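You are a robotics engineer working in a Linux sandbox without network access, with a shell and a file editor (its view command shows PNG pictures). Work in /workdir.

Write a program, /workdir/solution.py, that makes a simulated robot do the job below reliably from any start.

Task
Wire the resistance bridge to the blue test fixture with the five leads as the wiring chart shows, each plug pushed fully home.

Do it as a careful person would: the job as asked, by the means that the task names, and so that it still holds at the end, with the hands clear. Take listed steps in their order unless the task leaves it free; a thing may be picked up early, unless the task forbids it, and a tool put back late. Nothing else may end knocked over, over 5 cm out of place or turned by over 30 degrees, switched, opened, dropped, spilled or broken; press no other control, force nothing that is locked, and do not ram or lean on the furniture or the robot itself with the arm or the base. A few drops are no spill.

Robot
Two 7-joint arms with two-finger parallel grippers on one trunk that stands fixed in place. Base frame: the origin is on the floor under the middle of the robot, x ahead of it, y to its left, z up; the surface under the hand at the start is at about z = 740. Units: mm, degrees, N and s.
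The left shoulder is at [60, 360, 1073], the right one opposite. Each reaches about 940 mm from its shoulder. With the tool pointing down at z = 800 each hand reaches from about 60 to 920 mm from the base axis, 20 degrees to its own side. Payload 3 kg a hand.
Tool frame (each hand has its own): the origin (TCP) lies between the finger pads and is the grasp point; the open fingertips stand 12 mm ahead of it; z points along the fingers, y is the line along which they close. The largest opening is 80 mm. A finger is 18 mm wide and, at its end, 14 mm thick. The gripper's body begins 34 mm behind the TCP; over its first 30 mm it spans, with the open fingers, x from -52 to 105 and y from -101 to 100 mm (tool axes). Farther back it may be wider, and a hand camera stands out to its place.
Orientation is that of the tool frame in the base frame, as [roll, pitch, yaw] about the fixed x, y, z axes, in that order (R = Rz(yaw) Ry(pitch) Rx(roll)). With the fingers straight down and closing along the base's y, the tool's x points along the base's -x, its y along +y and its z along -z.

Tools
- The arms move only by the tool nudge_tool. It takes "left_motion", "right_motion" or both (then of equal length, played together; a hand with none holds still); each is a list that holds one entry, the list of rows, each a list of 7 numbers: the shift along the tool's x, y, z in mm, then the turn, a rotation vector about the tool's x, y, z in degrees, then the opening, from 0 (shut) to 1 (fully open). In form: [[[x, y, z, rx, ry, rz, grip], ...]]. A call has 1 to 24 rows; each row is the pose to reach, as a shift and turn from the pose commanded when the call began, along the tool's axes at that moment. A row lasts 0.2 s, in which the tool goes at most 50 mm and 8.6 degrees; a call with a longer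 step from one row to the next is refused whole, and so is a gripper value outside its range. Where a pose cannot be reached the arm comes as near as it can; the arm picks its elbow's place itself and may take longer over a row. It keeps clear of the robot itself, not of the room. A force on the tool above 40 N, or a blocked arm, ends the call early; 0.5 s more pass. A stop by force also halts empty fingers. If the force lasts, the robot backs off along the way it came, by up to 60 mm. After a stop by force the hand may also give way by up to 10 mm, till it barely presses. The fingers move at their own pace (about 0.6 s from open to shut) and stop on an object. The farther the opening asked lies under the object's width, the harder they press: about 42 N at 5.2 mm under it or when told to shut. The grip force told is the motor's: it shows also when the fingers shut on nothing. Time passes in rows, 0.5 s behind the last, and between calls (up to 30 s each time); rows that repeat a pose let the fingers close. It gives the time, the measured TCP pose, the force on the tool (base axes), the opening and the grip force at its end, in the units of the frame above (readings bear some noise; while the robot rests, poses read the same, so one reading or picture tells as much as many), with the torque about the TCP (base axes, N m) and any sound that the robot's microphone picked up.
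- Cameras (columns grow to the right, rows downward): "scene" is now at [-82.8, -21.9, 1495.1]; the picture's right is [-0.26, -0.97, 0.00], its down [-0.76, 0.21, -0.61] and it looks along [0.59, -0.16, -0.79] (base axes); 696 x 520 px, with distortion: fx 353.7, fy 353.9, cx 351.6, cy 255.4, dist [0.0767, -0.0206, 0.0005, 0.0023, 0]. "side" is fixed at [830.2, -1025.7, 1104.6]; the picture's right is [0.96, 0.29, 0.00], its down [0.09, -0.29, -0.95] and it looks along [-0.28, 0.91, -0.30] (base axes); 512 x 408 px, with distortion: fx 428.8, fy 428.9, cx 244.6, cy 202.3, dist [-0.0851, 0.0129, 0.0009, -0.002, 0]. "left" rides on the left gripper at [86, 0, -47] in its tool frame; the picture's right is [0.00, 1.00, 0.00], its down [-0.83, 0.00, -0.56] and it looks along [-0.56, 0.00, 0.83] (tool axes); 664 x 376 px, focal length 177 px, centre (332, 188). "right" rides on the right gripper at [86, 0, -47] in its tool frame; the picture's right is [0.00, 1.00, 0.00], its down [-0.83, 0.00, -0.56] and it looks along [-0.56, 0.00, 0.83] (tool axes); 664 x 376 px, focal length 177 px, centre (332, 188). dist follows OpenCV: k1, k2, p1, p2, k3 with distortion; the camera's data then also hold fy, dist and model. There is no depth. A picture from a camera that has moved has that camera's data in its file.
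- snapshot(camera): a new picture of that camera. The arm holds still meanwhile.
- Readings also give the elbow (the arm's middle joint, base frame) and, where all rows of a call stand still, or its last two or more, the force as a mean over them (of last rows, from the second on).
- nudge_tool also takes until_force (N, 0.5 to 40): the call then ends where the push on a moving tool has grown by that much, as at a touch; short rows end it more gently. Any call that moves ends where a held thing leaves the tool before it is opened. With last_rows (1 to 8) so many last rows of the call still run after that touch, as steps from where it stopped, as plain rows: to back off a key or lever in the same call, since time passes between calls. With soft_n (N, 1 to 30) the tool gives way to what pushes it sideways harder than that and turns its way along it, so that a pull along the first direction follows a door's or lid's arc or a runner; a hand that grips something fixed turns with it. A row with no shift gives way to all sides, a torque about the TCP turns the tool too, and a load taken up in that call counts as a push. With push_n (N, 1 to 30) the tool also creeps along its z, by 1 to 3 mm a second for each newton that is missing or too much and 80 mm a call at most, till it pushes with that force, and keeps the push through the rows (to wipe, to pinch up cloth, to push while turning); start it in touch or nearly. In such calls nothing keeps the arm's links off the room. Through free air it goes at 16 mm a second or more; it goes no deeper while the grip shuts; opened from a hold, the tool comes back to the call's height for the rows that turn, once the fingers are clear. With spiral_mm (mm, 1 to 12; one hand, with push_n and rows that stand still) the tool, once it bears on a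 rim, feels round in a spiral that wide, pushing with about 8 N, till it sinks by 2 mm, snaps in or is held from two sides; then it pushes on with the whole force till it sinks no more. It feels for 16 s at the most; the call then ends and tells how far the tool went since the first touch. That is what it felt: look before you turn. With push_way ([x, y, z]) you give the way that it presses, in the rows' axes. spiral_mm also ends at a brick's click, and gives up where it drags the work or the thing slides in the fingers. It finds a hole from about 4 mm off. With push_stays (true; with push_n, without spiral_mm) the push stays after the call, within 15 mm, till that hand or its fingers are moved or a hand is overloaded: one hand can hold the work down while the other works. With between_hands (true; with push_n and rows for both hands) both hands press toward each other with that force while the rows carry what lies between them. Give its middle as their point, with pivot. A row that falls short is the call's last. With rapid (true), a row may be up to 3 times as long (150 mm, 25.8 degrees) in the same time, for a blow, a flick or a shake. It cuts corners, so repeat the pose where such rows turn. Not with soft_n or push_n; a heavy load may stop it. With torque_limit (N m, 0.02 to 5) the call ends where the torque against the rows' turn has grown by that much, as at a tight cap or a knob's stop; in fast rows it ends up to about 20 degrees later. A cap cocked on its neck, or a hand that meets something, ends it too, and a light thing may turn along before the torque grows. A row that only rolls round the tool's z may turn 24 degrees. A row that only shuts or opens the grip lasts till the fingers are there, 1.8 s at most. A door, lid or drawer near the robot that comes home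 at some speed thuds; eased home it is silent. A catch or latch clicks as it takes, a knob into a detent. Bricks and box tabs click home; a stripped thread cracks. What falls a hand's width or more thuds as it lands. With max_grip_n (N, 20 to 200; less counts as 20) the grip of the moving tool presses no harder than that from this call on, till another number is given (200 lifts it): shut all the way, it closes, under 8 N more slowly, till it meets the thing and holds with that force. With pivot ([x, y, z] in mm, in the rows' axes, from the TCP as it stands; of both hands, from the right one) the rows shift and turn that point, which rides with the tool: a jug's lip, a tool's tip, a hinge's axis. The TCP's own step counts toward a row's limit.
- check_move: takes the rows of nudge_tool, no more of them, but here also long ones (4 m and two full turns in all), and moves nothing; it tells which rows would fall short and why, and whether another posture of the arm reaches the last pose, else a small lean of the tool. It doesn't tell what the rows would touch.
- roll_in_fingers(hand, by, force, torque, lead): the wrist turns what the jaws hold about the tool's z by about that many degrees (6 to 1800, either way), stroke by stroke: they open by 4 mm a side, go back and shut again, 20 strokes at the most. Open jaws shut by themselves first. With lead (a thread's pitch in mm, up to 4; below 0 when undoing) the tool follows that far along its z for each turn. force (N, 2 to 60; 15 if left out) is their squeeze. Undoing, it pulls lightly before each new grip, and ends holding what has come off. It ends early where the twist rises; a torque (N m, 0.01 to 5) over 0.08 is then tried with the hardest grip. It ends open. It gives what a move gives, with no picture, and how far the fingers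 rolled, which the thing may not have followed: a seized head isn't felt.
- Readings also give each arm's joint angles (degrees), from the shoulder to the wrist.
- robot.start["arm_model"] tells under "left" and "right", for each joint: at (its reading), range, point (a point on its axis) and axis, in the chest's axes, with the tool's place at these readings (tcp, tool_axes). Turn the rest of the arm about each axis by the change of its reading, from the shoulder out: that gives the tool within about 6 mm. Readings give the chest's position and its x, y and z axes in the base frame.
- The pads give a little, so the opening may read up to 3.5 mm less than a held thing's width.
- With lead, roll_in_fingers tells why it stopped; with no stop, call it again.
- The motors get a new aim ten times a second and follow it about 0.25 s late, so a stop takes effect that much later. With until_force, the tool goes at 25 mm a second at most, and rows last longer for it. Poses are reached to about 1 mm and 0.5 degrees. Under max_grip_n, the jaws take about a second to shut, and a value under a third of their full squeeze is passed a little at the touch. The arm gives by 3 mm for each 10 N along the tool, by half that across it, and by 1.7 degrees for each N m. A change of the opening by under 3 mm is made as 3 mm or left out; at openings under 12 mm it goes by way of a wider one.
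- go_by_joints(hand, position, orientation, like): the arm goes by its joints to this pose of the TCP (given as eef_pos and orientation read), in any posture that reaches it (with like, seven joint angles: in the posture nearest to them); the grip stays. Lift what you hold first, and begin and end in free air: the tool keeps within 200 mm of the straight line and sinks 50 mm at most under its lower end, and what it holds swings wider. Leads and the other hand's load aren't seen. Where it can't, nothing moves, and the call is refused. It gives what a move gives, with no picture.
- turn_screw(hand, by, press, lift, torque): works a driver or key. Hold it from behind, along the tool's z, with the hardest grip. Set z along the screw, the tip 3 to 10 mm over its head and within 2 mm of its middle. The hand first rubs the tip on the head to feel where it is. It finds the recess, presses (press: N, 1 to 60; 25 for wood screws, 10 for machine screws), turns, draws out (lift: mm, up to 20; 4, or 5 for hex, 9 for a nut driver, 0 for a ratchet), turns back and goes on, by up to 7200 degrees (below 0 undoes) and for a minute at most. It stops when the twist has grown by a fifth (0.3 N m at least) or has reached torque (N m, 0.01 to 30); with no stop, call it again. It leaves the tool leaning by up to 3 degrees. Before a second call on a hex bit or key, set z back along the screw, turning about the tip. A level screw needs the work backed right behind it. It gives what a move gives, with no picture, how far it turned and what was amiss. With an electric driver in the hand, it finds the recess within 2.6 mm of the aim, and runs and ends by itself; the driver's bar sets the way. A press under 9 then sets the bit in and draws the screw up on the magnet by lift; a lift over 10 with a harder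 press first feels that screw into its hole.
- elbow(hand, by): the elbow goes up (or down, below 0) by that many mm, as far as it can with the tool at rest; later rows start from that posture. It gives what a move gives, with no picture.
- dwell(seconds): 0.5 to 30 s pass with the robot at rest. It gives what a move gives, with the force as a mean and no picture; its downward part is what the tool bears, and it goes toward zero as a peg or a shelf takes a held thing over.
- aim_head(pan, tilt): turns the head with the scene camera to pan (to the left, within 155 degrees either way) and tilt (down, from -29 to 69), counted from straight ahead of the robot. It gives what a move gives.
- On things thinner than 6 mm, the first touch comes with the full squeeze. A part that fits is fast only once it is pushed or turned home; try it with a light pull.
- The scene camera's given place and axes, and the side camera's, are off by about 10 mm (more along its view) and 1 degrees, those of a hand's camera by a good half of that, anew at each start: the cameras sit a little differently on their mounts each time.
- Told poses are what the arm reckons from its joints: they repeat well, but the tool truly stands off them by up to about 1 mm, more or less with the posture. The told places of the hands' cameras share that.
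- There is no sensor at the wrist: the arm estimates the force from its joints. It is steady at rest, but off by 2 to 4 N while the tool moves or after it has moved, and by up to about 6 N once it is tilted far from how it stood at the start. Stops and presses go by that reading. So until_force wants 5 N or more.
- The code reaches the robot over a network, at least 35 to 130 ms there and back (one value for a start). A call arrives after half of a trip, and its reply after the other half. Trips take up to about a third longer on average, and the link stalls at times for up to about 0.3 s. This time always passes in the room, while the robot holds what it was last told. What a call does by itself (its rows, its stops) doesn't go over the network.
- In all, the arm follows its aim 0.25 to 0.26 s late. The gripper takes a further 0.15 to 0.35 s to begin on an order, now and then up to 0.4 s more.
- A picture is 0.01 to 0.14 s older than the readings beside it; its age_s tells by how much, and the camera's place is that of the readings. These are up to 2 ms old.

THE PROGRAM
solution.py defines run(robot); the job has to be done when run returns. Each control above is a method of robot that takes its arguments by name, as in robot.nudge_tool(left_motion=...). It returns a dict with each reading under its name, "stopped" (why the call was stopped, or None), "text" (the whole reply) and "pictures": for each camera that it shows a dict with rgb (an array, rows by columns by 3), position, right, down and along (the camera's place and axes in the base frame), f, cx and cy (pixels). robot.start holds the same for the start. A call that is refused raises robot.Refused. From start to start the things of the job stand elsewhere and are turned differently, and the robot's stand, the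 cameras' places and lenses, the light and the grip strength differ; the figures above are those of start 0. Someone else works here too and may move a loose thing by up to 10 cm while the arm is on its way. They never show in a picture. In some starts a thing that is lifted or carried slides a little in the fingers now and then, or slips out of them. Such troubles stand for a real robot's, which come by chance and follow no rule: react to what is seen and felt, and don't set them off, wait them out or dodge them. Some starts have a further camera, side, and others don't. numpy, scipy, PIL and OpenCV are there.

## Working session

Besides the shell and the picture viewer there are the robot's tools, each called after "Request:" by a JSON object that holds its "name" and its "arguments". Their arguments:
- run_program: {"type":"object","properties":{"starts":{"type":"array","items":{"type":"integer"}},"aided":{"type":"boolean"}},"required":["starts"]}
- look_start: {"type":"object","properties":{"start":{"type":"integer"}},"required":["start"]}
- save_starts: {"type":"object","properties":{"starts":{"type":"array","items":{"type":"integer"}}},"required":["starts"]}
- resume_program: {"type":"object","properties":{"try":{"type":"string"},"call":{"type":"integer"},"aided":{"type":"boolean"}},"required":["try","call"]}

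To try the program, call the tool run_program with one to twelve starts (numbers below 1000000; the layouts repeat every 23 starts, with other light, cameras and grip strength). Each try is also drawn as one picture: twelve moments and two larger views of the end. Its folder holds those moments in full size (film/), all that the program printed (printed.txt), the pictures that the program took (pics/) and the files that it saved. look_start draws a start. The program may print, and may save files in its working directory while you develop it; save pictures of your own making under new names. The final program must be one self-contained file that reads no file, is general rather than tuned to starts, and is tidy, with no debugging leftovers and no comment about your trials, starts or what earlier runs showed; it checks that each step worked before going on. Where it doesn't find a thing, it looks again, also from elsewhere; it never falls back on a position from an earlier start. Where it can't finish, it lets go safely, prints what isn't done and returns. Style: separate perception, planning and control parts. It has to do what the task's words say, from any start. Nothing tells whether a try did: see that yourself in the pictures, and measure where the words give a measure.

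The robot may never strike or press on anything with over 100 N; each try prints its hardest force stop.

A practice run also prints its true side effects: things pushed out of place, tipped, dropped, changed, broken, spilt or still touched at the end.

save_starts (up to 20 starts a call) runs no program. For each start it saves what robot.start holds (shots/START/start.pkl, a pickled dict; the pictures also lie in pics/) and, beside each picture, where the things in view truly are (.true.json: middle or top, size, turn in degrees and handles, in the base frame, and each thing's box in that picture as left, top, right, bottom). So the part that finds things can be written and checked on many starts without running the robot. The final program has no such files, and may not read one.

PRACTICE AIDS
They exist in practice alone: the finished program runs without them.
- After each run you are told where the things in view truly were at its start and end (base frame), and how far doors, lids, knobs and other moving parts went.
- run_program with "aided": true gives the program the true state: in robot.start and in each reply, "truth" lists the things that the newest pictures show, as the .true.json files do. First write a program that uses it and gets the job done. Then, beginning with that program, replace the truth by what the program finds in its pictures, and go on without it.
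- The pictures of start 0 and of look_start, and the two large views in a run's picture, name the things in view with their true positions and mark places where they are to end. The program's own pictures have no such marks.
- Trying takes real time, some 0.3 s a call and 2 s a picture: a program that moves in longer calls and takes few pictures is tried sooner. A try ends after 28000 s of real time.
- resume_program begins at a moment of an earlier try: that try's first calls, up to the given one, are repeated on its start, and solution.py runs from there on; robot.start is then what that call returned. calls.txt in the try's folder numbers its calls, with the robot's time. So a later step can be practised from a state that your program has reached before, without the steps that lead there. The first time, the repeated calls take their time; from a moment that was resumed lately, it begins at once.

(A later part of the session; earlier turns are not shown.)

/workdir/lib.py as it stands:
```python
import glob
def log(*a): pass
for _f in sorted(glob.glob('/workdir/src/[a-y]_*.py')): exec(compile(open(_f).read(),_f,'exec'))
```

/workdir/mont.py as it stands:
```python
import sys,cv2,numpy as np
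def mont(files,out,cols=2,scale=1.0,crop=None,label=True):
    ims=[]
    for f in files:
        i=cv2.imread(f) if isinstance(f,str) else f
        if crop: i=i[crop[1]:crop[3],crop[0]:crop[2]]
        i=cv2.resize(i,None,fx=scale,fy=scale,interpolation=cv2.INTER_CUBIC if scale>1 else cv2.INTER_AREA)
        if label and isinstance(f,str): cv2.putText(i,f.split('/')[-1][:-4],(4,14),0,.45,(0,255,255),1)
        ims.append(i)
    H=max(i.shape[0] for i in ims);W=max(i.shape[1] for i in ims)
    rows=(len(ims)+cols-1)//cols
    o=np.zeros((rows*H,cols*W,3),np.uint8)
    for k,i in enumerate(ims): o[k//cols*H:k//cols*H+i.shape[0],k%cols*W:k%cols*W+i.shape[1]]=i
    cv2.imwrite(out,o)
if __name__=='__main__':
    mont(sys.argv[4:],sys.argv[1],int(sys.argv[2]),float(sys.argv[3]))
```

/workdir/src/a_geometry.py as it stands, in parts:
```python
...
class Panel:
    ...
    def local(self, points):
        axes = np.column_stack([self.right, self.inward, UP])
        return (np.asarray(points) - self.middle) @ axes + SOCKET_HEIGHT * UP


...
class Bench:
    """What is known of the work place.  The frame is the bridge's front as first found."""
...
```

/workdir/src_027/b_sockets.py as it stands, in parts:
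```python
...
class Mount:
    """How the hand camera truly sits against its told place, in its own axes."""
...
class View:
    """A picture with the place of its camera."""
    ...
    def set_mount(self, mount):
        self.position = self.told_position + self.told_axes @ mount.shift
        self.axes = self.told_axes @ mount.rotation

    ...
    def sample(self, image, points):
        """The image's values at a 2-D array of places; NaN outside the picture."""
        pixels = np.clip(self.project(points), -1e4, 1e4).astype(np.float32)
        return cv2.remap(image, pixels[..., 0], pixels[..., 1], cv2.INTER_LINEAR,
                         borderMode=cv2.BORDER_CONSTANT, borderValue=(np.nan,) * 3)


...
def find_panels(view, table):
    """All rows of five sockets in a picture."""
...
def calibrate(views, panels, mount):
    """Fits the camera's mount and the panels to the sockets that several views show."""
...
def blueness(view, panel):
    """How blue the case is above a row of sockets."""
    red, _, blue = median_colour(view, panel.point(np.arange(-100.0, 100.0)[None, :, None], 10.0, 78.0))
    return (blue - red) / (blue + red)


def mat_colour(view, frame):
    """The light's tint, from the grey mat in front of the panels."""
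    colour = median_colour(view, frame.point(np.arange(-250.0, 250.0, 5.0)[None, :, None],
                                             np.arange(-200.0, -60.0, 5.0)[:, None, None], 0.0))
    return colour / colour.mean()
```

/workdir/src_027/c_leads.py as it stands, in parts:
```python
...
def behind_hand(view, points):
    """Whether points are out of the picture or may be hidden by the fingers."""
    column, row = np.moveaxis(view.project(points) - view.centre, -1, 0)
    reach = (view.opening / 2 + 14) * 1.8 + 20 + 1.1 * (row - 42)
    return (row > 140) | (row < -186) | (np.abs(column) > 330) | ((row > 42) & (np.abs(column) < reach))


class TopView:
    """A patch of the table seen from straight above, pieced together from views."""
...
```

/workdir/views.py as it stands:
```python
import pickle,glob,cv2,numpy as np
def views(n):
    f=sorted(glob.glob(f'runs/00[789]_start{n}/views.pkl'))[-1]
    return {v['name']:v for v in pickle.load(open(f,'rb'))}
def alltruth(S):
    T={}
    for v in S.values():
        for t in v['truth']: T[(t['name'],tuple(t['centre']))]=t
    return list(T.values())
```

Request:
{"name": "run_program", "arguments": {"starts": [200,201,202,203,204,205,206,207,208,209,210,211]}}

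```text
start 200: the program ran to its end; ended at 1165 s after 779 calls; force stops 0; side effects: none; picture: runs/027_start200/film.png
truly, at the start (base frame, mm): blue test lead middle [511.0, -222.0, 742.0]; blue banana plug middle [328.0, -43.0, 746.0], turned 46.0 degrees; blue banana plug middle [695.0, -402.0, 746.0], turned 46.0 degrees; red test lead middle [559.0, -219.0, 742.0]; red banana plug middle [378.0, -37.0, 746.0], turned 45.0 degrees; red banana plug middle [741.0, -400.0, 746.0], turned 45.0 degrees; black test lead middle [592.0, -197.0, 742.0]; black banana plug middle [406.0, -20.0, 746.0], turned 46.0 degrees; black banana plug middle [777.0, -374.0, 746.0], turned 46.0 degrees; yellow test lead middle [621.0, -169.0, 742.0]; yellow banana plug middle [440.0, 13.0, 746.0], turned 45.0 degrees; yellow banana plug middle [801.0, -352.0, 746.0], turned 45.0 degrees; green test lead middle [666.0, -142.0, 742.0]; green banana plug middle [496.0, 50.0, 746.0], turned 42.0 degrees; green banana plug middle [837.0, -333.0, 746.0], turned 42.0 degrees; resistance bridge middle [643.0, 47.0, 792.0], turned -45.0 degrees
truly, at the end (base frame, mm): blue test lead middle [584.0, -207.0, 759.0]; blue banana plug middle [615.0, -39.0, 780.0], turned -46.0 degrees; blue banana plug middle [749.0, -209.0, 780.0], turned 131.0 degrees; red test lead middle [541.0, -143.0, 759.0]; red banana plug middle [528.0, 52.0, 780.0], turned -46.0 degrees; red banana plug middle [722.0, -177.0, 780.0], turned 131.0 degrees; black test lead middle [605.0, -225.0, 759.0]; black banana plug middle [644.0, -69.0, 780.0], turned -46.0 degrees; black banana plug middle [777.0, -240.0, 780.0], turned 131.0 degrees; yellow test lead middle [561.0,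 -162.0, 759.0]; yellow banana plug middle [557.0, 22.0, 780.0], turned 134.0 degrees; yellow banana plug middle [695.0, -144.0, 780.0], turned 131.0 degrees; green test lead middle [614.0, -200.0, 758.0]; green banana plug middle [586.0, -9.0, 780.0], turned -46.0 degrees; green banana plug middle [805.0, -272.0, 780.0], turned 133.0 degrees; test fixture middle [816.0, -151.0, 785.0], turned -49.0 degrees
Setback with the green lead to socket 5 of the fixture: the hand stands on another lead
Setback with the green lead to socket 5 of the fixture: the lead is caught
Setback with the blue lead to socket 3 of the fixture: a finger stands on another lead
Setback with the yellow lead to socket 2 of the bridge: the plug didn't go home

start 201: the program ran to its end; ended at 1530 s after 997 calls; force stops 0; side effects: none; picture: runs/027_start201/film.png
truly, at the start (base frame, mm): blue test lead middle [590.0, -299.0, 744.0]; blue banana plug middle [402.0, -142.0, 746.0], turned 29.0 degrees; blue banana plug middle [799.0, -436.0, 746.0], turned 43.0 degrees; red test lead middle [556.0, -251.0, 742.0]; red banana plug middle [379.0, -65.0, 746.0], turned 41.0 degrees; red banana plug middle [726.0, -442.0, 746.0], turned 43.0 degrees; black test lead middle [563.0, -191.0, 742.0]; black banana plug middle [381.0, -9.0, 746.0], turned 45.0 degrees; black banana plug middle [745.0, -371.0, 746.0], turned 46.0 degrees; yellow test lead middle [582.0, -147.0, 742.0]; yellow banana plug middle [391.0, 25.0, 746.0], turned 48.0 degrees; yellow banana plug middle [772.0, -318.0, 746.0], turned 48.0 degrees; green test lead middle [662.0, -71.0, 742.0]; green banana plug middle [509.0, 135.0, 747.0], turned 37.0 degrees; green banana plug middle [814.0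, -277.0, 746.0], turned 37.0 degrees; resistance bridge middle [643.0, 47.0, 792.0], turned -45.0 degrees
truly, at the end (base frame, mm): blue test lead middle [606.0, -194.0, 757.0]; blue banana plug middle [624.0, -22.0, 780.0], turned -51.0 degrees; blue banana plug middle [774.0, -196.0, 780.0], turned 136.0 degrees; red test lead middle [560.0, -119.0, 764.0]; red banana plug middle [545.0, 75.0, 780.0], turned -50.0 degrees; red banana plug middle [743.0, -167.0, 780.0], turned 135.0 degrees; black test lead middle [629.0, -216.0, 757.0]; black banana plug middle [651.0, -54.0, 780.0], turned -51.0 degrees; black banana plug middle [804.0, -226.0, 780.0], turned 135.0 degrees; yellow test lead middle [567.0, -142.0, 758.0]; yellow banana plug middle [572.0, 43.0, 780.0], turned -50.0 degrees; yellow banana plug middle [714.0, -137.0, 780.0], turned 136.0 degrees; green test lead middle [571.0, -140.0, 750.0]; green banana plug middle [598.0, 10.0, 780.0], turned -50.0 degrees; green banana plug middle [693.0, -139.0, 746.0], turned 141.0 degrees; test fixture middle [835.0, -134.0, 785.0], turned -45.0 degrees
Setback with the green lead to socket 3 of the bridge: the lead is caught, or has slipped
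Setback with the green lead to socket 5 of the fixture: the fingers shut on nothing
Setback with the black lead to socket 4 of the fixture: a finger stands on another lead
Setback with the red lead to socket 1 of the bridge: the plug didn't go home
Setback with the green lead to socket 5 of the fixture: the lead is caught, or has slipped
Setback with the green lead to socket 5 of the fixture: there is no way to take it just now
Setback with the green lead to socket 5 of the fixture: there is no way to take it just now
Setback with the green lead to socket 5 of the fixture: there is no way to take it just now
Setback with the green lead to socket 5 of the fixture: there is no way to take it just now
Setback with the green lead to socket 5 of the fixture: there is no way to take it just now
Setback with the green lead to socket 5 of the fixture: there is no way to take it just now
Setback with the green lead to socket 5 of the fixture: there is no way to take it just now
Setback with the green lead to socket 5 of the fixture: there is no way to take it just now
Setback with the green lead to socket 5 of the fixture: there is no way to take it just now
Setback with the green lead to socket 5 of the fixture: there is no way to take it just now
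Not done: the green lead to socket 5 of the fixture

start 202: the program ran to its end; ended at 1157 s after 724 calls; force stops 0; side effects: none; picture: runs/027_start202/film.png
truly, at the start (base frame, mm): blue test lead middle [579.0, -256.0, 742.0]; blue banana plug middle [400.0, -73.0, 746.0], turned 44.0 degrees; blue banana plug middle [759.0, -440.0, 746.0], turned 44.0 degrees; red test lead middle [576.0, -186.0, 742.0]; red banana plug middle [390.0, -9.0, 746.0], turned 46.0 degrees; red banana plug middle [761.0, -364.0, 746.0], turned 46.0 degrees; black test lead middle [624.0, -174.0, 742.0]; black banana plug middle [439.0, 4.0, 746.0], turned 46.0 degrees; black banana plug middle [808.0, -352.0, 746.0], turned 46.0 degrees; yellow test lead middle [636.0, -133.0, 742.0]; yellow banana plug middle [452.0, 44.0, 746.0], turned 46.0 degrees; yellow banana plug middle [821.0, -311.0, 746.0], turned 46.0 degrees; green test lead middle [663.0, -74.0, 742.0]; green banana plug middle [481.0, 106.0, 746.0], turned 45.0 degrees; green banana plug middle [845.0, -254.0, 746.0], turned 45.0 degrees; resistance bridge middle [679.0, 82.0, 792.0], turned -45.0 degrees
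truly, at the end (base frame, mm): blue test lead middle [618.0, -158.0, 760.0]; blue banana plug middle [646.0, -9.0, 780.0], turned -45.0 degrees; blue banana plug middle [787.0, -168.0, 780.0], turned 131.0 degrees; red test lead middle [586.0, -117.0, 762.0]; red banana plug middle [558.0, 80.0, 780.0], turned -45.0 degrees; red banana plug middle [758.0, -136.0, 780.0], turned 131.0 degrees; black test lead middle [662.0, -213.0, 755.0]; black banana plug middle [676.0, -39.0, 780.0], turned -45.0 degrees; black banana plug middle [813.0, -200.0, 780.0], turned 131.0 degrees; yellow test lead middle [592.0, -128.0, 760.0]; yellow banana plug middle [588.0, 51.0, 780.0], turned -45.0 degrees; yellow banana plug middle [731.0, -104.0, 780.0], turned 131.0 degrees; green test lead middle [645.0, -172.0, 763.0]; green banana plug middle [618.0, 21.0, 780.0], turned -45.0 degrees; green banana plug middle [841.0, -231.0, 780.0], turned 130.0 degrees; test fixture middle [852.0, -111.0, 785.0], turned -49.0 degrees
Setback with the blue lead to socket 4 of the bridge: no single plug is between the fingers
Setback with the blue lead to socket 4 of the bridge: the fingers shut on nothing

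start 203: the program ran to its end; ended at 1146 s after 777 calls; force stops 1, the hardest at 40 N; side effects: none; picture: runs/027_start203/film.png
truly, at the start (base frame, mm): blue test lead middle [515.0, -252.0, 742.0]; blue banana plug middle [341.0, -64.0, 746.0], turned 43.0 degrees; blue banana plug middle [690.0, -439.0, 746.0], turned 43.0 degrees; red test lead middle [588.0, -230.0, 742.0]; red banana plug middle [406.0, -50.0, 746.0], turned 45.0 degrees; red banana plug middle [771.0, -410.0, 746.0], turned 45.0 degrees; black test lead middle [549.0, -160.0, 742.0]; black banana plug middle [371.0, 25.0, 746.0], turned 44.0 degrees; black banana plug middle [726.0, -345.0, 746.0], turned 44.0 degrees; yellow test lead middle [580.0, -126.0, 742.0]; yellow banana plug middle [397.0, 54.0, 746.0], turned 45.0 degrees; yellow banana plug middle [763.0, -306.0, 746.0], turned 45.0 degrees; green test lead middle [651.0, -136.0, 742.0]; green banana plug middle [460.0, 36.0, 746.0], turned 48.0 degrees; green banana plug middle [841.0, -308.0, 746.0], turned 48.0 degrees; resistance bridge middle [608.0, 82.0, 792.0], turned -45.0 degrees
truly, at the end (base frame, mm): blue test lead middle [549.0, -148.0, 763.0]; blue banana plug middle [575.0, -5.0, 780.0], turned -47.0 degrees; blue banana plug middle [729.0, -155.0, 780.0], turned 135.0 degrees; red test lead middle [518.0, -108.0, 765.0]; red banana plug middle [489.0, 87.0, 780.0], turned -47.0 degrees; red banana plug middle [699.0, -126.0, 780.0], turned 135.0 degrees; black test lead middle [586.0, -196.0, 757.0]; black banana plug middle [603.0, -36.0, 780.0], turned -47.0 degrees; black banana plug middle [759.0, -185.0, 780.0], turned 135.0 degrees; yellow test lead middle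 [513.0, -119.0, 757.0]; yellow banana plug middle [517.0, 56.0, 780.0], turned -47.0 degrees; yellow banana plug middle [669.0, -96.0, 780.0], turned 135.0 degrees; green test lead middle [593.0, -164.0, 756.0]; green banana plug middle [546.0, 26.0, 780.0], turned -47.0 degrees; green banana plug middle [788.0, -215.0, 780.0], turned 135.0 degrees; resistance bridge middle [610.0, 85.0, 792.0], turned -47.0 degrees
Setback with the green lead to socket 3 of the bridge: the lead is caught
Setback with the green lead to socket 5 of the fixture: the lead is caught
Setback with the black lead to socket 4 of the fixture: a finger stands on another lead
Setback with the red lead to socket 1 of the bridge: the plug didn't go home

start 204: the program ran to its end; ended at 1366 s after 834 calls; force stops 0; side effects: none; picture: runs/027_start204/film.png
truly, at the start (base frame, mm): blue test lead middle [479.0, -191.0, 742.0]; blue banana plug middle [297.0, -11.0, 746.0], turned 45.0 degrees; blue banana plug middle [662.0, -371.0, 746.0], turned 45.0 degrees; red test lead middle [528.0, -194.0, 742.0]; red banana plug middle [347.0, -13.0, 746.0], turned 45.0 degrees; red banana plug middle [709.0, -376.0, 746.0], turned 45.0 degrees; black test lead middle [532.0, -151.0, 742.0]; black banana plug middle [348.0, 27.0, 746.0], turned 46.0 degrees; black banana plug middle [715.0, -330.0, 746.0], turned 46.0 degrees; yellow test lead middle [669.0, -137.0, 743.0]; yellow banana plug middle [452.0, 0.0, 747.0], turned 61.0 degrees; yellow banana plug middle [882.0, -280.0, 746.0], turned 56.0 degrees; green test lead middle [570.0, -87.0, 742.0]; green banana plug middle [383.0, 88.0, 746.0], turned 47.0 degrees; green banana plug middle [757.0, -262.0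, 746.0], turned 47.0 degrees; resistance bridge middle [608.0, 82.0, 792.0], turned -45.0 degrees
truly, at the end (base frame, mm): blue test lead middle [566.0, -174.0, 760.0]; blue banana plug middle [577.0, -7.0, 780.0], turned -46.0 degrees; blue banana plug middle [738.0, -167.0, 780.0], turned 141.0 degrees; red test lead middle [525.0, -115.0, 761.0]; red banana plug middle [489.0, 83.0, 780.0], turned -46.0 degrees; red banana plug middle [705.0, -140.0, 780.0], turned 141.0 degrees; black test lead middle [588.0, -188.0, 760.0]; black banana plug middle [606.0, -37.0, 780.0], turned -46.0 degrees; black banana plug middle [772.0, -192.0, 780.0], turned 141.0 degrees; yellow test lead middle [535.0, -104.0, 766.0]; yellow banana plug middle [518.0, 53.0, 780.0], turned 134.0 degrees; yellow banana plug middle [673.0, -113.0, 780.0], turned 141.0 degrees; green test lead middle [611.0, -165.0, 754.0]; green banana plug middle [547.0, 23.0, 780.0], turned -46.0 degrees; green banana plug middle [804.0, -219.0, 780.0], turned 141.0 degrees; resistance bridge middle [611.0, 84.0, 792.0], turned -46.0 degrees
Setback with the yellow lead to socket 1 of the fixture: the hand stands on another lead

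start 205: the program ran to its end; ended at 981 s after 630 calls; force stops 0; side effects: none; picture: runs/027_start205/film.png
truly, at the start (base frame, mm): blue test lead middle [598.0, -184.0, 742.0]; blue banana plug middle [410.0, -9.0, 746.0], turned 47.0 degrees; blue banana plug middle [786.0, -358.0, 746.0], turned 47.0 degrees; red test lead middle [637.0, -170.0, 742.0]; red banana plug middle [451.0, 7.0, 746.0], turned 46.0 degrees; red banana plug middle [823.0, -346.0, 746.0], turned 46.0 degrees; black test lead middle [657.0, -115.0, 742.0]; black banana plug middle [471.0, 62.0, 746.0], turned 46.0 degrees; black banana plug middle [842.0, -293.0, 746.0], turned 46.0 degrees; yellow test lead middle [648.0, -59.0, 742.0]; yellow banana plug middle [467.0, 123.0, 746.0], turned 45.0 degrees; yellow banana plug middle [830.0, -240.0, 746.0], turned 45.0 degrees; green test lead middle [675.0, -32.0, 742.0]; green banana plug middle [494.0, 149.0, 746.0], turned 45.0 degrees; green banana plug middle [857.0, -213.0, 746.0], turned 45.0 degrees; resistance bridge middle [679.0, 153.0, 792.0], turned -45.0 degrees
truly, at the end (base frame, mm): blue test lead middle [622.0, -91.0, 761.0]; blue banana plug middle [647.0, 61.0, 780.0], turned -45.0 degrees; blue banana plug middle [795.0, -101.0, 780.0], turned 142.0 degrees; red test lead middle [589.0, -51.0, 763.0]; red banana plug middle [558.0, 150.0, 780.0], turned -45.0 degrees; red banana plug middle [761.0, -76.0, 780.0], turned 142.0 degrees; black test lead middle [660.0, -134.0, 757.0]; black banana plug middle [676.0, 31.0, 780.0], turned -45.0 degrees; black banana plug middle [828.0, -127.0, 780.0], turned 142.0 degrees; yellow test lead middle [581.0, -63.0, 756.0]; yellow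 banana plug middle [588.0, 121.0, 780.0], turned -46.0 degrees; yellow banana plug middle [728.0, -50.0, 780.0], turned 143.0 degrees; green test lead middle [670.0, -101.0, 756.0]; green banana plug middle [617.0, 91.0, 780.0], turned -45.0 degrees; green banana plug middle [861.0, -152.0, 780.0], turned 142.0 degrees; test fixture middle [848.0, -32.0, 785.0], turned -37.0 degrees
Setback with the black lead to socket 4 of the fixture: a finger stands on another lead

start 206: the program ran to its end; ended at 1081 s after 691 calls; force stops 0; side effects: none; picture: runs/027_start206/film.png
truly, at the start (base frame, mm): blue test lead middle [578.0, -153.0, 742.0]; blue banana plug middle [394.0, 25.0, 746.0], turned 46.0 degrees; blue banana plug middle [763.0, -332.0, 746.0], turned 46.0 degrees; red test lead middle [599.0, -130.0, 742.0]; red banana plug middle [413.0, 47.0, 746.0], turned 46.0 degrees; red banana plug middle [785.0, -306.0, 746.0], turned 46.0 degrees; black test lead middle [660.0, -139.0, 742.0]; black banana plug middle [476.0, 40.0, 746.0], turned 46.0 degrees; black banana plug middle [843.0, -319.0, 746.0], turned 46.0 degrees; yellow test lead middle [667.0, -86.0, 742.0]; yellow banana plug middle [489.0, 99.0, 746.0], turned 44.0 degrees; yellow banana plug middle [845.0, -271.0, 746.0], turned 44.0 degrees; green test lead middle [761.0, -93.0, 742.0]; green banana plug middle [585.0, 93.0, 746.0], turned 43.0 degrees; green banana plug middle [937.0, -280.0, 746.0], turned 43.0 degrees; resistance bridge middle [714.0, 117.0, 792.0], turned -45.0 degrees
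truly, at the end (base frame, mm): blue test lead middle [639.0, -127.0, 763.0]; blue banana plug middle [682.0, 26.0, 780.0], turned -45.0 degrees; blue banana plug middle [802.0, -139.0, 780.0], turned 135.0 degrees; red test lead middle [603.0, -84.0, 761.0]; red banana plug middle [593.0, 115.0, 780.0], turned -45.0 degrees; red banana plug middle [771.0, -110.0, 780.0], turned 135.0 degrees; black test lead middle [671.0, -166.0, 761.0]; black banana plug middle [712.0, -4.0, 780.0], turned -45.0 degrees; black banana plug middle [832.0, -168.0, 780.0], turned 135.0 degrees; yellow test lead middle [609.0, -97.0, 758.0]; yellow banana plug middle [623.0, 85.0, 780.0], turned 135.0 degrees; yellow banana plug middle [741.0, -81.0, 780.0], turned 135.0 degrees; green test lead middle [678.0, -143.0, 756.0]; green banana plug middle [653.0, 56.0, 780.0], turned -45.0 degrees; green banana plug middle [861.0, -199.0, 780.0], turned 135.0 degrees; test fixture middle [863.0, -77.0, 785.0], turned -45.0 degrees
Setback with the green lead to socket 3 of the bridge: the lead is caught

start 207: the program ran to its end; ended at 1378 s after 871 calls; force stops 0; side effects: none; picture: runs/027_start207/film.png
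truly, at the start (base frame, mm): blue test lead middle [515.0, -334.0, 742.0]; blue banana plug middle [340.0, -147.0, 746.0], turned 43.0 degrees; blue banana plug middle [690.0, -522.0, 746.0], turned 43.0 degrees; red test lead middle [503.0, -242.0, 742.0]; red banana plug middle [311.0, -71.0, 746.0], turned 48.0 degrees; red banana plug middle [694.0, -412.0, 746.0], turned 48.0 degrees; black test lead middle [607.0, -281.0, 744.0]; black banana plug middle [436.0, -99.0, 746.0], turned 32.0 degrees; black banana plug middle [799.0, -446.0, 746.0], turned 41.0 degrees; yellow test lead middle [542.0, -223.0, 743.0]; yellow banana plug middle [347.0, -57.0, 746.0], turned 50.0 degrees; yellow banana plug middle [746.0, -373.0, 747.0], turned 67.0 degrees; green test lead middle [642.0, -186.0, 742.0]; green banana plug middle [471.0, 5.0, 746.0], turned 42.0 degrees; green banana plug middle [813.0, -377.0, 746.0], turned 42.0 degrees; resistance bridge middle [608.0, 11.0, 792.0], turned -45.0 degrees
truly, at the end (base frame, mm): blue test lead middle [547.0, -219.0, 762.0]; blue banana plug middle [582.0, -78.0, 780.0], turned -44.0 degrees; blue banana plug middle [728.0, -225.0, 780.0], turned 129.0 degrees; red test lead middle [521.0, -185.0, 764.0]; red banana plug middle [490.0, 8.0, 780.0], turned -43.0 degrees; red banana plug middle [701.0, -193.0, 780.0], turned 129.0 degrees; black test lead middle [594.0, -276.0, 756.0]; black banana plug middle [612.0, -108.0, 780.0], turned -44.0 degrees; black banana plug middle [754.0, -259.0, 780.0], turned 129.0 degrees; yellow test lead middle [510.0, -184.0, 760.0]; yellow banana plug middle [521.0, -21.0, 780.0], turned 136.0 degrees; yellow banana plug middle [675.0, -160.0, 780.0], turned -51.0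 degrees; green test lead middle [587.0, -244.0, 756.0]; green banana plug middle [551.0, -50.0, 780.0], turned -43.0 degrees; green banana plug middle [780.0, -292.0, 780.0], turned 129.0 degrees; resistance bridge middle [611.0, 14.0, 792.0], turned -43.0 degrees
Setback with the blue lead to socket 4 of the bridge: the plug didn't go home
Setback with the green lead to socket 3 of the bridge: the lead is caught
Setback with the blue lead to socket 3 of the fixture: no single plug is between the fingers

start 208: the program ran to its end; ended at 1242 s after 810 calls; force stops 0; side effects: none; picture: runs/027_start208/film.png
truly, at the start (base frame, mm): blue test lead middle [568.0, -229.0, 742.0]; blue banana plug middle [402.0, -34.0, 746.0], turned 41.0 degrees; blue banana plug middle [735.0, -424.0, 746.0], turned 41.0 degrees; red test lead middle [606.0, -206.0, 742.0]; red banana plug middle [435.0, -15.0, 746.0], turned 42.0 degrees; red banana plug middle [777.0, -397.0, 746.0], turned 42.0 degrees; black test lead middle [632.0, -170.0, 742.0]; black banana plug middle [451.0, 12.0, 746.0], turned 45.0 degrees; black banana plug middle [812.0, -352.0, 746.0], turned 45.0 degrees; yellow test lead middle [624.0, -107.0, 742.0]; yellow banana plug middle [437.0, 69.0, 746.0], turned 47.0 degrees; yellow banana plug middle [811.0, -283.0, 746.0], turned 47.0 degrees; green test lead middle [702.0, -132.0, 742.0]; green banana plug middle [510.0, 38.0, 746.0], turned 49.0 degrees; green banana plug middle [894.0, -302.0, 746.0], turned 49.0 degrees; resistance bridge middle [679.0, 82.0, 792.0], turned -45.0 degrees
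truly, at the end (base frame, mm): blue test lead middle [615.0, -150.0, 761.0]; blue banana plug middle [647.0, -9.0, 780.0], turned -45.0 degrees; blue banana plug middle [792.0, -159.0, 780.0], turned 132.0 degrees; red test lead middle [583.0, -113.0, 763.0]; red banana plug middle [558.0, 80.0, 780.0], turned -45.0 degrees; red banana plug middle [764.0, -128.0, 780.0], turned 132.0 degrees; black test lead middle [653.0, -200.0, 757.0]; black banana plug middle [677.0, -39.0, 780.0], turned -45.0 degrees; black banana plug middle [821.0, -190.0, 780.0], turned 132.0 degrees; yellow test lead middle [576.0, -119.0, 756.0]; yellow banana plug middle [587.0, 50.0, 780.0], turned -45.0 degrees; yellow banana plug middle [736.0, -97.0, 780.0], turned 132.0 degrees; green test lead middle [657.0, -171.0, 756.0]; green banana plug middle [618.0, 21.0, 780.0], turned -45.0 degrees; green banana plug middle [850.0, -220.0, 780.0], turned 132.0 degrees; resistance bridge middle [679.0, 82.0, 792.0], turned -45.0 degrees
Setback with the yellow lead to socket 1 of the fixture: the lead is caught
Setback with the yellow lead to socket 1 of the fixture: the plug didn't go home
Setback with the blue lead to socket 3 of the fixture: the plug didn't go home

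start 209: the program ran to its end; ended at 967 s after 652 calls; force stops 0; side effects: none; picture: runs/027_start209/film.png
truly, at the start (base frame, mm): blue test lead middle [531.0, -196.0, 742.0]; blue banana plug middle [345.0, -20.0, 746.0], turned 47.0 degrees; blue banana plug middle [718.0, -372.0, 746.0], turned 47.0 degrees; red test lead middle [547.0, -133.0, 742.0]; red banana plug middle [368.0, 51.0, 746.0], turned 44.0 degrees; red banana plug middle [726.0, -317.0, 746.0], turned 44.0 degrees; black test lead middle [586.0, -121.0, 742.0]; black banana plug middle [405.0, 60.0, 746.0], turned 45.0 degrees; black banana plug middle [768.0, -302.0, 746.0], turned 45.0 degrees; yellow test lead middle [613.0, -84.0, 742.0]; yellow banana plug middle [433.0, 99.0, 746.0], turned 45.0 degrees; yellow banana plug middle [793.0, -267.0, 746.0], turned 45.0 degrees; green test lead middle [677.0, -67.0, 742.0]; green banana plug middle [493.0, 111.0, 746.0], turned 46.0 degrees; green banana plug middle [862.0, -245.0, 746.0], turned 46.0 degrees; resistance bridge middle [643.0, 117.0, 792.0], turned -45.0 degrees
truly, at the end (base frame, mm): blue test lead middle [596.0, -111.0, 761.0]; blue banana plug middle [611.0, 26.0, 780.0], turned -45.0 degrees; blue banana plug middle [781.0, -109.0, 780.0], turned 138.0 degrees; red test lead middle [564.0, -74.0, 764.0]; red banana plug middle [522.0, 115.0, 780.0], turned -45.0 degrees; red banana plug middle [750.0, -80.0, 780.0], turned 138.0 degrees; black test lead middle [637.0, -159.0, 756.0]; black banana plug middle [642.0, -3.0, 780.0], turned -45.0 degrees; black banana plug middle [812.0, -137.0, 780.0], turned 138.0 degrees; yellow test lead middle [558.0, -84.0, 756.0];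 yellow banana plug middle [552.0, 85.0, 780.0], turned -45.0 degrees; yellow banana plug middle [719.0, -52.0, 780.0], turned 138.0 degrees; green test lead middle [643.0, -127.0, 756.0]; green banana plug middle [582.0, 56.0, 780.0], turned -45.0 degrees; green banana plug middle [843.0, -165.0, 780.0], turned 138.0 degrees; resistance bridge middle [644.0, 118.0, 792.0], turned -45.0 degrees
Setback with the green lead to socket 3 of the bridge: the plug didn't go home
Setback with the green lead to socket 5 of the fixture: the lead is caught
Setback with the yellow lead to socket 2 of the bridge: the plug didn't go home

start 210: the program ran to its end; ended at 1415 s after 892 calls; force stops 0; side effects: none; picture: runs/027_start210/film.png
truly, at the start (base frame, mm): blue test lead middle [563.0, -154.0, 742.0]; blue banana plug middle [371.0, 15.0, 746.0], turned 49.0 degrees; blue banana plug middle [756.0, -323.0, 746.0], turned 49.0 degrees; red test lead middle [659.0, -172.0, 742.0]; red banana plug middle [464.0, -5.0, 746.0], turned 49.0 degrees; red banana plug middle [853.0, -340.0, 746.0], turned 49.0 degrees; black test lead middle [750.0, -74.0, 742.0]; black banana plug middle [567.0, 106.0, 746.0], turned 45.0 degrees; black banana plug middle [933.0, -254.0, 746.0], turned 45.0 degrees; yellow test lead middle [618.0, -43.0, 742.0]; yellow banana plug middle [430.0, 132.0, 746.0], turned 47.0 degrees; yellow banana plug middle [805.0, -218.0, 746.0], turned 47.0 degrees; green test lead middle [660.0, -14.0, 742.0]; green banana plug middle [486.0, 174.0, 746.0], turned 43.0 degrees; green banana plug middle [834.0, -203.0, 746.0], turned 43.0 degrees; resistance bridge middle [679.0, 153.0, 792.0], turned -45.0 degrees
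truly, at the end (base frame, mm): blue test lead middle [609.0, -99.0, 756.0]; blue banana plug middle [649.0, 61.0, 780.0], turned -44.0 degrees; blue banana plug middle [771.0, -103.0, 780.0], turned 132.0 degrees; red test lead middle [593.0, -54.0, 760.0]; red banana plug middle [559.0, 149.0, 780.0], turned -44.0 degrees; red banana plug middle [744.0, -72.0, 780.0], turned 132.0 degrees; black test lead middle [686.0, -150.0, 760.0]; black banana plug middle [680.0, 32.0, 780.0], turned -44.0 degrees; black banana plug middle [799.0, -135.0, 780.0], turned 132.0 degrees; yellow test lead middle [572.0, -59.0, 758.0]; yellow banana plug middle [589.0, 120.0, 780.0], turned -44.0 degrees; yellow banana plug middle [715.0, -41.0, 780.0], turned 132.0 degrees; green test lead middle [642.0, -97.0, 757.0]; green banana plug middle [620.0, 92.0, 780.0], turned -44.0 degrees; green banana plug middle [827.0, -166.0, 780.0], turned 132.0 degrees; test fixture middle [836.0, -45.0, 785.0], turned -48.0 degrees
Setback with the black lead to socket 5 of the bridge: the lead is caught
Setback with the black lead to socket 5 of the bridge: the lead is caught
Setback with the yellow lead to socket 1 of the fixture: a finger stands on another lead
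Setback with the black lead to socket 5 of the bridge: the plug didn't go home

start 211: the program ran to its end; ended at 1053 s after 656 calls; force stops 0; side effects: none; picture: runs/027_start211/film.png
truly, at the start (base frame, mm): blue test lead middle [498.0, -159.0, 742.0]; blue banana plug middle [313.0, 18.0, 746.0], turned 46.0 degrees; blue banana plug middle [684.0, -336.0, 746.0], turned 46.0 degrees; red test lead middle [528.0, -144.0, 742.0]; red banana plug middle [343.0, 35.0, 746.0], turned 46.0 degrees; red banana plug middle [712.0, -321.0, 746.0], turned 46.0 degrees; black test lead middle [529.0, -76.0, 742.0]; black banana plug middle [341.0, 98.0, 746.0], turned 47.0 degrees; black banana plug middle [718.0, -250.0, 746.0], turned 47.0 degrees; yellow test lead middle [594.0, -70.0, 742.0]; yellow banana plug middle [415.0, 113.0, 746.0], turned 44.0 degrees; yellow banana plug middle [774.0, -254.0, 746.0], turned 44.0 degrees; green test lead middle [633.0, -62.0, 742.0]; green banana plug middle [454.0, 122.0, 746.0], turned 44.0 degrees; green banana plug middle [811.0, -246.0, 746.0], turned 44.0 degrees; resistance bridge middle [608.0, 153.0, 792.0], turned -45.0 degrees
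truly, at the end (base frame, mm): blue test lead middle [537.0, -71.0, 760.0]; blue banana plug middle [576.0, 63.0, 780.0], turned -46.0 degrees; blue banana plug middle [717.0, -87.0, 780.0], turned 127.0 degrees; red test lead middle [508.0, -36.0, 762.0]; red banana plug middle [489.0, 154.0, 780.0], turned -46.0 degrees; red banana plug middle [692.0, -53.0, 780.0], turned 127.0 degrees; black test lead middle [568.0, -117.0, 756.0]; black banana plug middle [606.0, 34.0, 780.0], turned -46.0 degrees; black banana plug middle [742.0, -121.0, 780.0], turned 127.0 degrees; yellow test lead middle [504.0, -42.0, 757.0]; yellow banana plug middle [517.0, 124.0, 780.0], turned -46.0 degrees; yellow banana plug middle [667.0, -19.0, 780.0], turned 127.0 degrees; green test lead middle [576.0, -101.0, 755.0]; green banana plug middle [547.0, 93.0, 780.0], turned -46.0 degrees; green banana plug middle [767.0, -154.0, 780.0], turned 126.0 degrees; resistance bridge middle [610.0, 154.0, 792.0], turned -46.0 degrees
Setback with the black lead to socket 4 of the fixture: a finger stands on another lead
```

View /workdir/runs/027_start201/film.png

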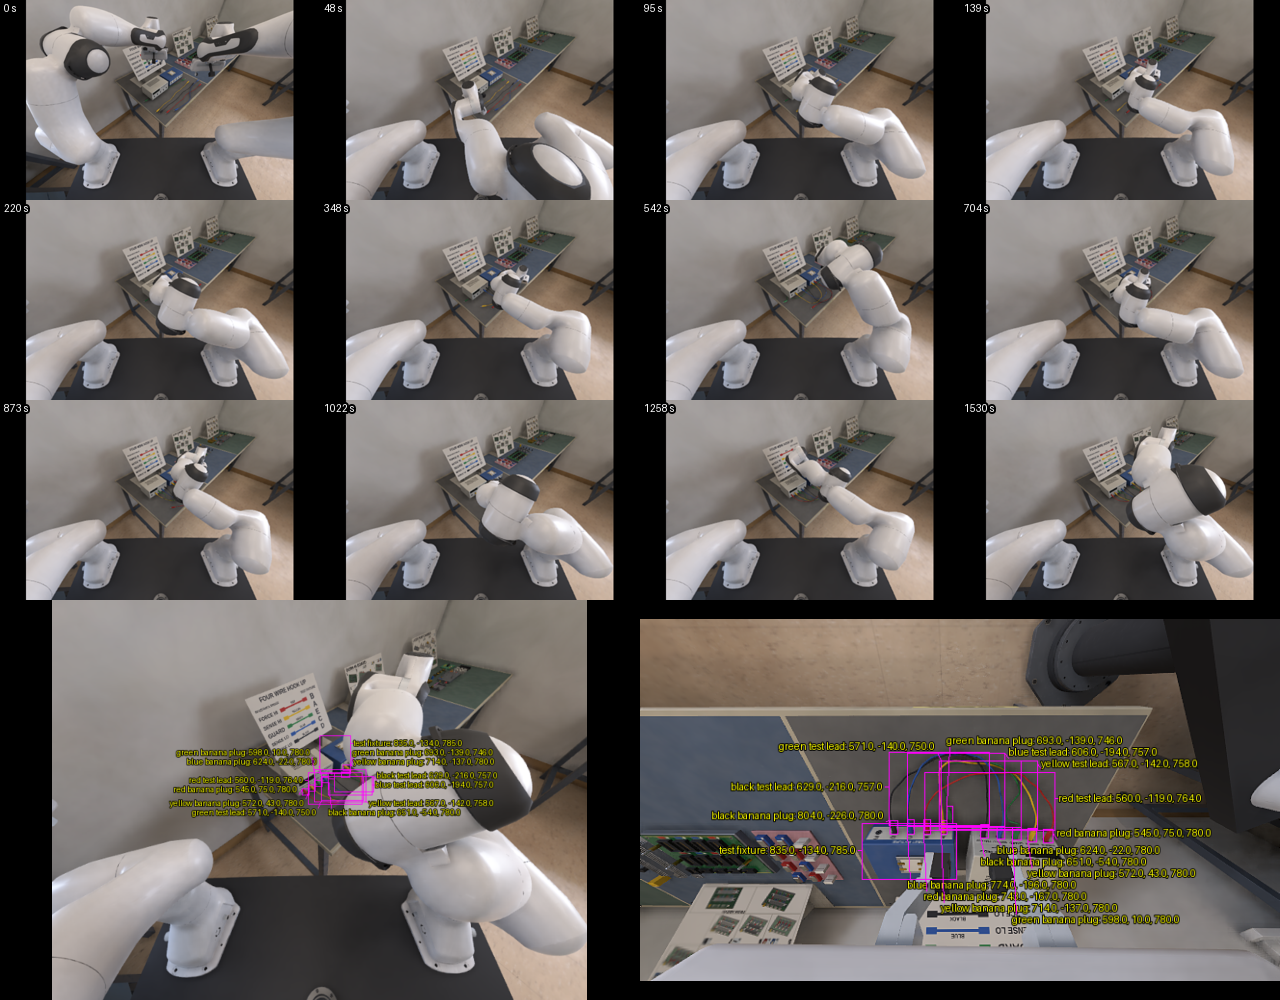

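```bash
cd /workdir; ls runs/027_start201 runs/027_start201/film; ls runs/027_start201/pics | head -8; ls runs/027_start201/pics | wc -l; ls runs/027_start201/pics | tail -4; cat res.py e12.py
```

```text
runs/027_start201:
calls.txt
film
film.png
pics
printed.txt
solution.py

runs/027_start201/film:
00_0s.png
01_48s.png
02_95s.png
03_139s.png
04_220s.png
05_348s.png
06_542s.png
07_704s.png
08_873s.png
09_1022s.png
10_1258s.png
11_1530s.png
000_left.json
000_left.png
000_right.json
000_right.png
000_scene.json
000_scene.png
000_side.json
000_side.png
540
996_right.json
996_right.png
998_right.json
998_right.png
def resume(run,npics,again=()):
    """prepare() from the recorded state of an earlier try"""
    def prepare(self):
        import glob
        d='/workdir/runs/'+run; R=[]
        with open(d+'/pics.pkl','rb') as f:
            for _ in range(13): p=pickle.load(f); p['pic']['rgb']=cv2.imdecode(p['pic']['rgb'],cv2.IMREAD_UNCHANGED); R.append(p)
        t,s,P,w,k=pickle.load(open(d+'/cal.pkl','rb')); sc=self.scout; sc.mount=Mount(t,s); P=[Panel(*p) for p in P]
        sc.faces=[Face(View(R[k-2+i]['pic'],sc.mount,24.),P[i],LABEL_HEIGHTS[i]) for i in (0,1)]
        with open(d+'/state.pkl','rb') as f:
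            while True:
                st=pickle.load(f)
                if st[0]==npics: break
        sc.bench=self.bench=Bench(P[0],[Panel(*p) for p in st[2]],w,dict(st[3])); self.handler=Handler(self.arm,sc); self.handler.aim=st[4]
        self.arm.opening=RELEASE_OPENING
        self.ends=[End(*e) for e in working_order(dict(red=(0,1),yellow=(1,0),green=(2,4),blue=(3,2),black=(4,3)))]
        for e in self.ends: e.at_socket=(e.box,e.index) in again
        pickle.dump((t,s,[(p.middle,p.heading) for p in P],w,0),open('cal.pkl','wb'))
    Job.prepare=prepare
resume('021_start142',96)
```

```bash
cd /workdir && cat runs/027_start201/pics/996_right.json; echo; ls runs/027_start201/pics/*right.png | sed 's/.*\///; s/_right.png//' | tr '\n' ' '; cat > t52.py <<'EOF'
from tl import *
import json
run='runs/'+sys.argv[1]
def load(n):
    j=json.load(open(f'{run}/pics/{n}_right.json')); j['rgb']=cv2.imread(f'{run}/pics/{n}_right.png')[...,::-1]; return j
names=sorted(f.split('/')[-1][:-10] for f in glob.glob(run+'/pics/*_right.png'))
names.sort(key=int)
V=[View(load(n),Mount(),24.) for n in names[1:]]; names=names[1:]
for k,v in enumerate(V):
    P=find_panels(v,740.)
    if len(P)==2 and k>0: P=sorted(P,key=lambda p:blueness(v,p)); break
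m=Mount()
for _ in range(3): m,P,_m=calibrate(V[k:k+6],P,m)
for v in V: v.set_mount(m)
b=Bench(P[0],P,mat_colour(V[k+2],P[0]))
L=[b.frame.local(v.position) for v in V]
starts=[i for i in range(len(V)-3) if abs(abs(L[i][0]-L[i+1][0])-190)<25 and abs(abs(L[i][0]-L[i+3][0])-570)<60 and all(abs(L[i+j][2]-185)<8 for j in range(4))]
print([(n,names[i]) for n,i in enumerate(starts)])
pickle.dump((m.turn,m.shift,[(p.middle,p.heading) for p in P],b.white,k,names,starts),open('t52.pkl','wb'))
ims=[]
for i in [starts[int(a)] for a in sys.argv[2:]]:
    top=TopView(V[i:i+4],b,(-200,-290),(440,70),1.25)
    rgb=np.zeros(top.places.shape,np.float32); near=np.full(top.seen.shape,np.inf)
    for v in V[i:i+4]:
        d=np.where(behind_hand(v,top.places),np.inf,np.linalg.norm(top.places-v.position,axis=-1))
        rgb=np.where((d<near)[...,None],np.nan_to_num(v.sample(v.rgb,top.places)),rgb); near=np.minimum(near,d)
    im=rgb[::-1,:,::-1].astype(np.uint8).copy(); cv2.putText(im,names[i],(5,280),0,.6,(255,255,255),1); ims.append(im)
while len(ims)%3: ims.append(0*ims[0])
if ims: cv2.imwrite('v/a.png',np.vstack([np.hstack(ims[i:i+3]) for i in range(0,len(ims),3)]))
EOF
python t52.py 027_start201 0 3 5 6 7 8 9 10 11 12 13 14 15 16 17
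```

```text
{"position": [574.8, -145.8, 924.9], "right": [-0.7077, -0.7065, -0.0068], "down": [-0.6445, 0.6417, 0.4156], "along": [-0.2893, 0.2986, -0.9094], "f": 177.2, "cx": 332.0, "cy": 188.0, "age_s": 0.044}
000 006 010 012 015 017 021 023 026 028 032 034 037 040 042 056 082 085 090 092 094 097 099 1000 1002 1005 1007 1010 1012 1014 1018 1020 1022 1024 1027 1029 1032 1034 1036 1039 103 1041 1043 1045 1048 1050 1053 1055 1058 1060 114 139 142 145 147 149 152 154 156 168 187 189 194 196 198 200 202 206 217 235 237 241 244 246 248 251 254 265 283 285 288 292 294 296 298 300 310 327 329 333 335 337 339 342 355 357 361 363 365 367 369 371 386 388 393 396 398 400 402 404 406 424 426 431 434 436 438 440 442 456 474 476 480 482 484 486 488 500 502 506 509 511 513 515 517 519 529 531 536 539 541 543 545 561 563 568 571 576 579 581 583 585 604 606 611 613 618 620 625 628 630 632 634 637 649 668 670 675 677 680 682 684 686 688 690 700 732 734 738 740 744 746 748 768 770 773 775 778 781 796 798 802 805 807 809 812 814 816 819 822 825 827 829 832 834 836 838 841 843 846 848 850 853 855 857 859 862 864 870 872 877 879 888 891 893 895 897 899 901 904 906 912 914 918 920 922 924 927 929 931 934 936 941 943 947 949 951 953 955 957 960 963 965 968 970 972 975 977 979 981 984 986 989 991 993 996 998 []Traceback (most recent call last):
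  File "/workdir/t52.py", line 21, in <module>
    for i in [starts[int(a)] for a in sys.argv[2:]]:
              ~~~~~~^^^^^^^^
IndexError: list index out of range
```

View /workdir/v/a.png

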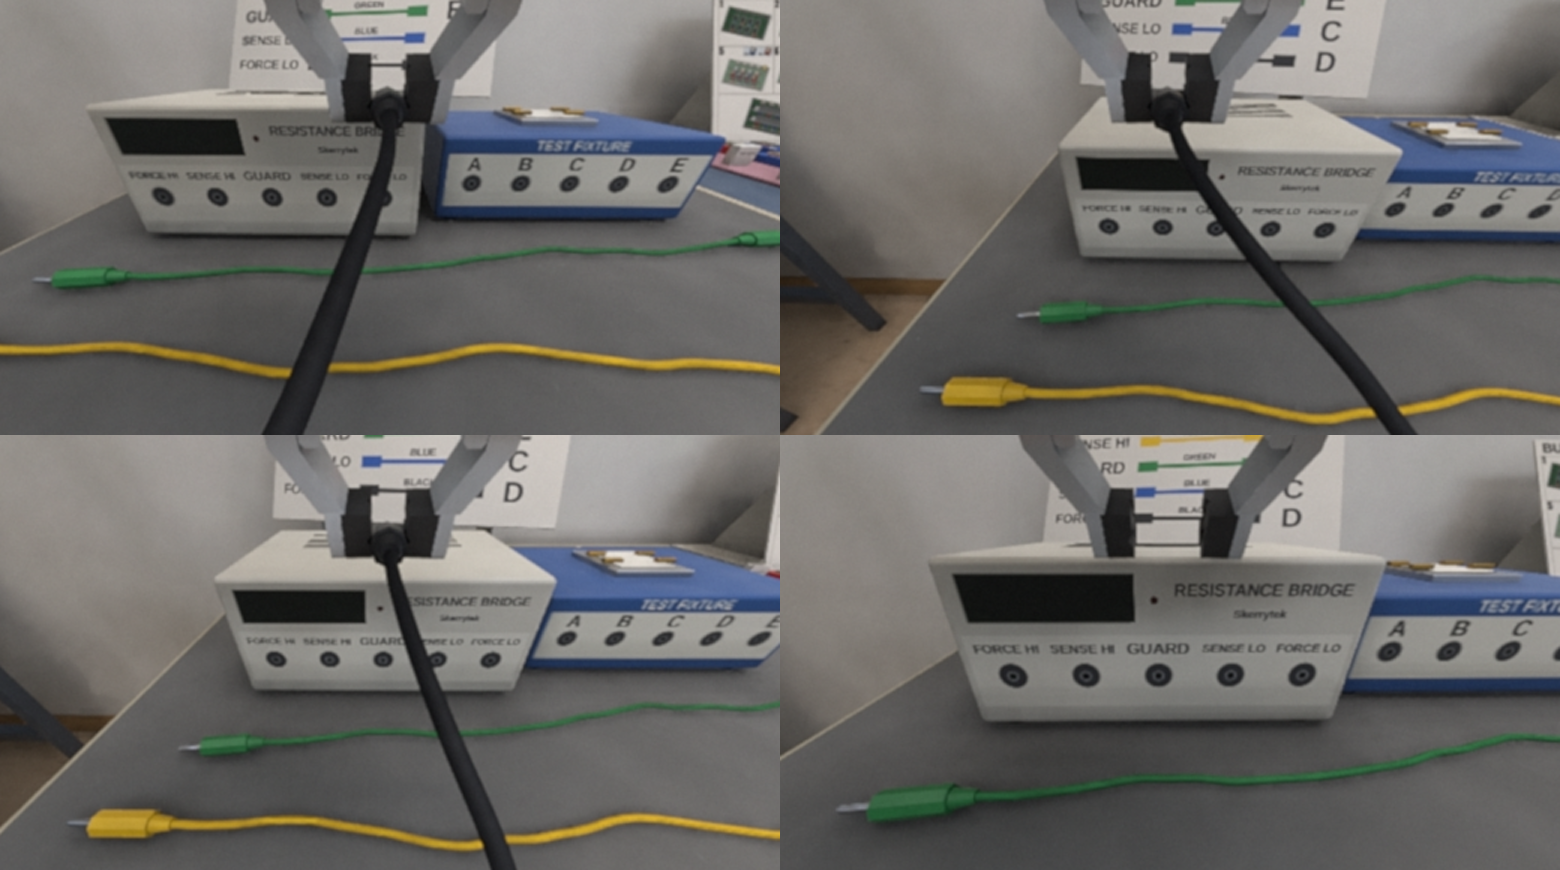

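```bash
cd /workdir && sed -i 's/^starts=.*/print(k,np.array(L[:16]).round().tolist())\nstarts=[i for i in range(len(V)-3) if abs(L[i][0]-L[i+3][0])>440 and all(abs(L[i+j][2]-185)<25 and abs(L[i+j][0]-L[i+min(j+1,3)][0])<230 for j in range(4))]/' t52.py && python t52.py 027_start201
```

```text
1 [[-37.0, -298.0, 271.0], [-1.0, -204.0, 176.0], [126.0, -178.0, 157.0], [120.0, -132.0, 198.0], [123.0, -160.0, 157.0], [-3.0, -152.0, 122.0], [241.0, -143.0, 123.0], [136.0, -49.0, 384.0], [-101.0, -104.0, 193.0], [89.0, -105.0, 193.0], [280.0, -105.0, 193.0], [469.0, -105.0, 194.0], [-119.0, -143.0, 190.0], [-114.0, -273.0, 194.0], [91.0, -192.0, 131.0], [90.0, -129.0, 139.0]]
[(0, '028'), (1, '090'), (2, '145'), (3, '194'), (4, '241'), (5, '288'), (6, '333'), (7, '363'), (8, '398'), (9, '426'), (10, '431'), (11, '480'), (12, '511'), (13, '536'), (14, '576'), (15, '625'), (16, '680'), (17, '773'), (18, '807'), (19, '829'), (20, '850'), (21, '893'), (22, '922'), (23, '951'), (24, '972'), (25, '993'), (26, '1014'), (27, '1036')]
```

```bash
cd /workdir && sed -i 's/^print(k,np.array(L.*//' t52.py && python t52.py 027_start201 0 4 5 6 7 8 10 11 12 13 14 15 16 18 20 21 22 25 >/dev/null
```

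```text
(no output)
```

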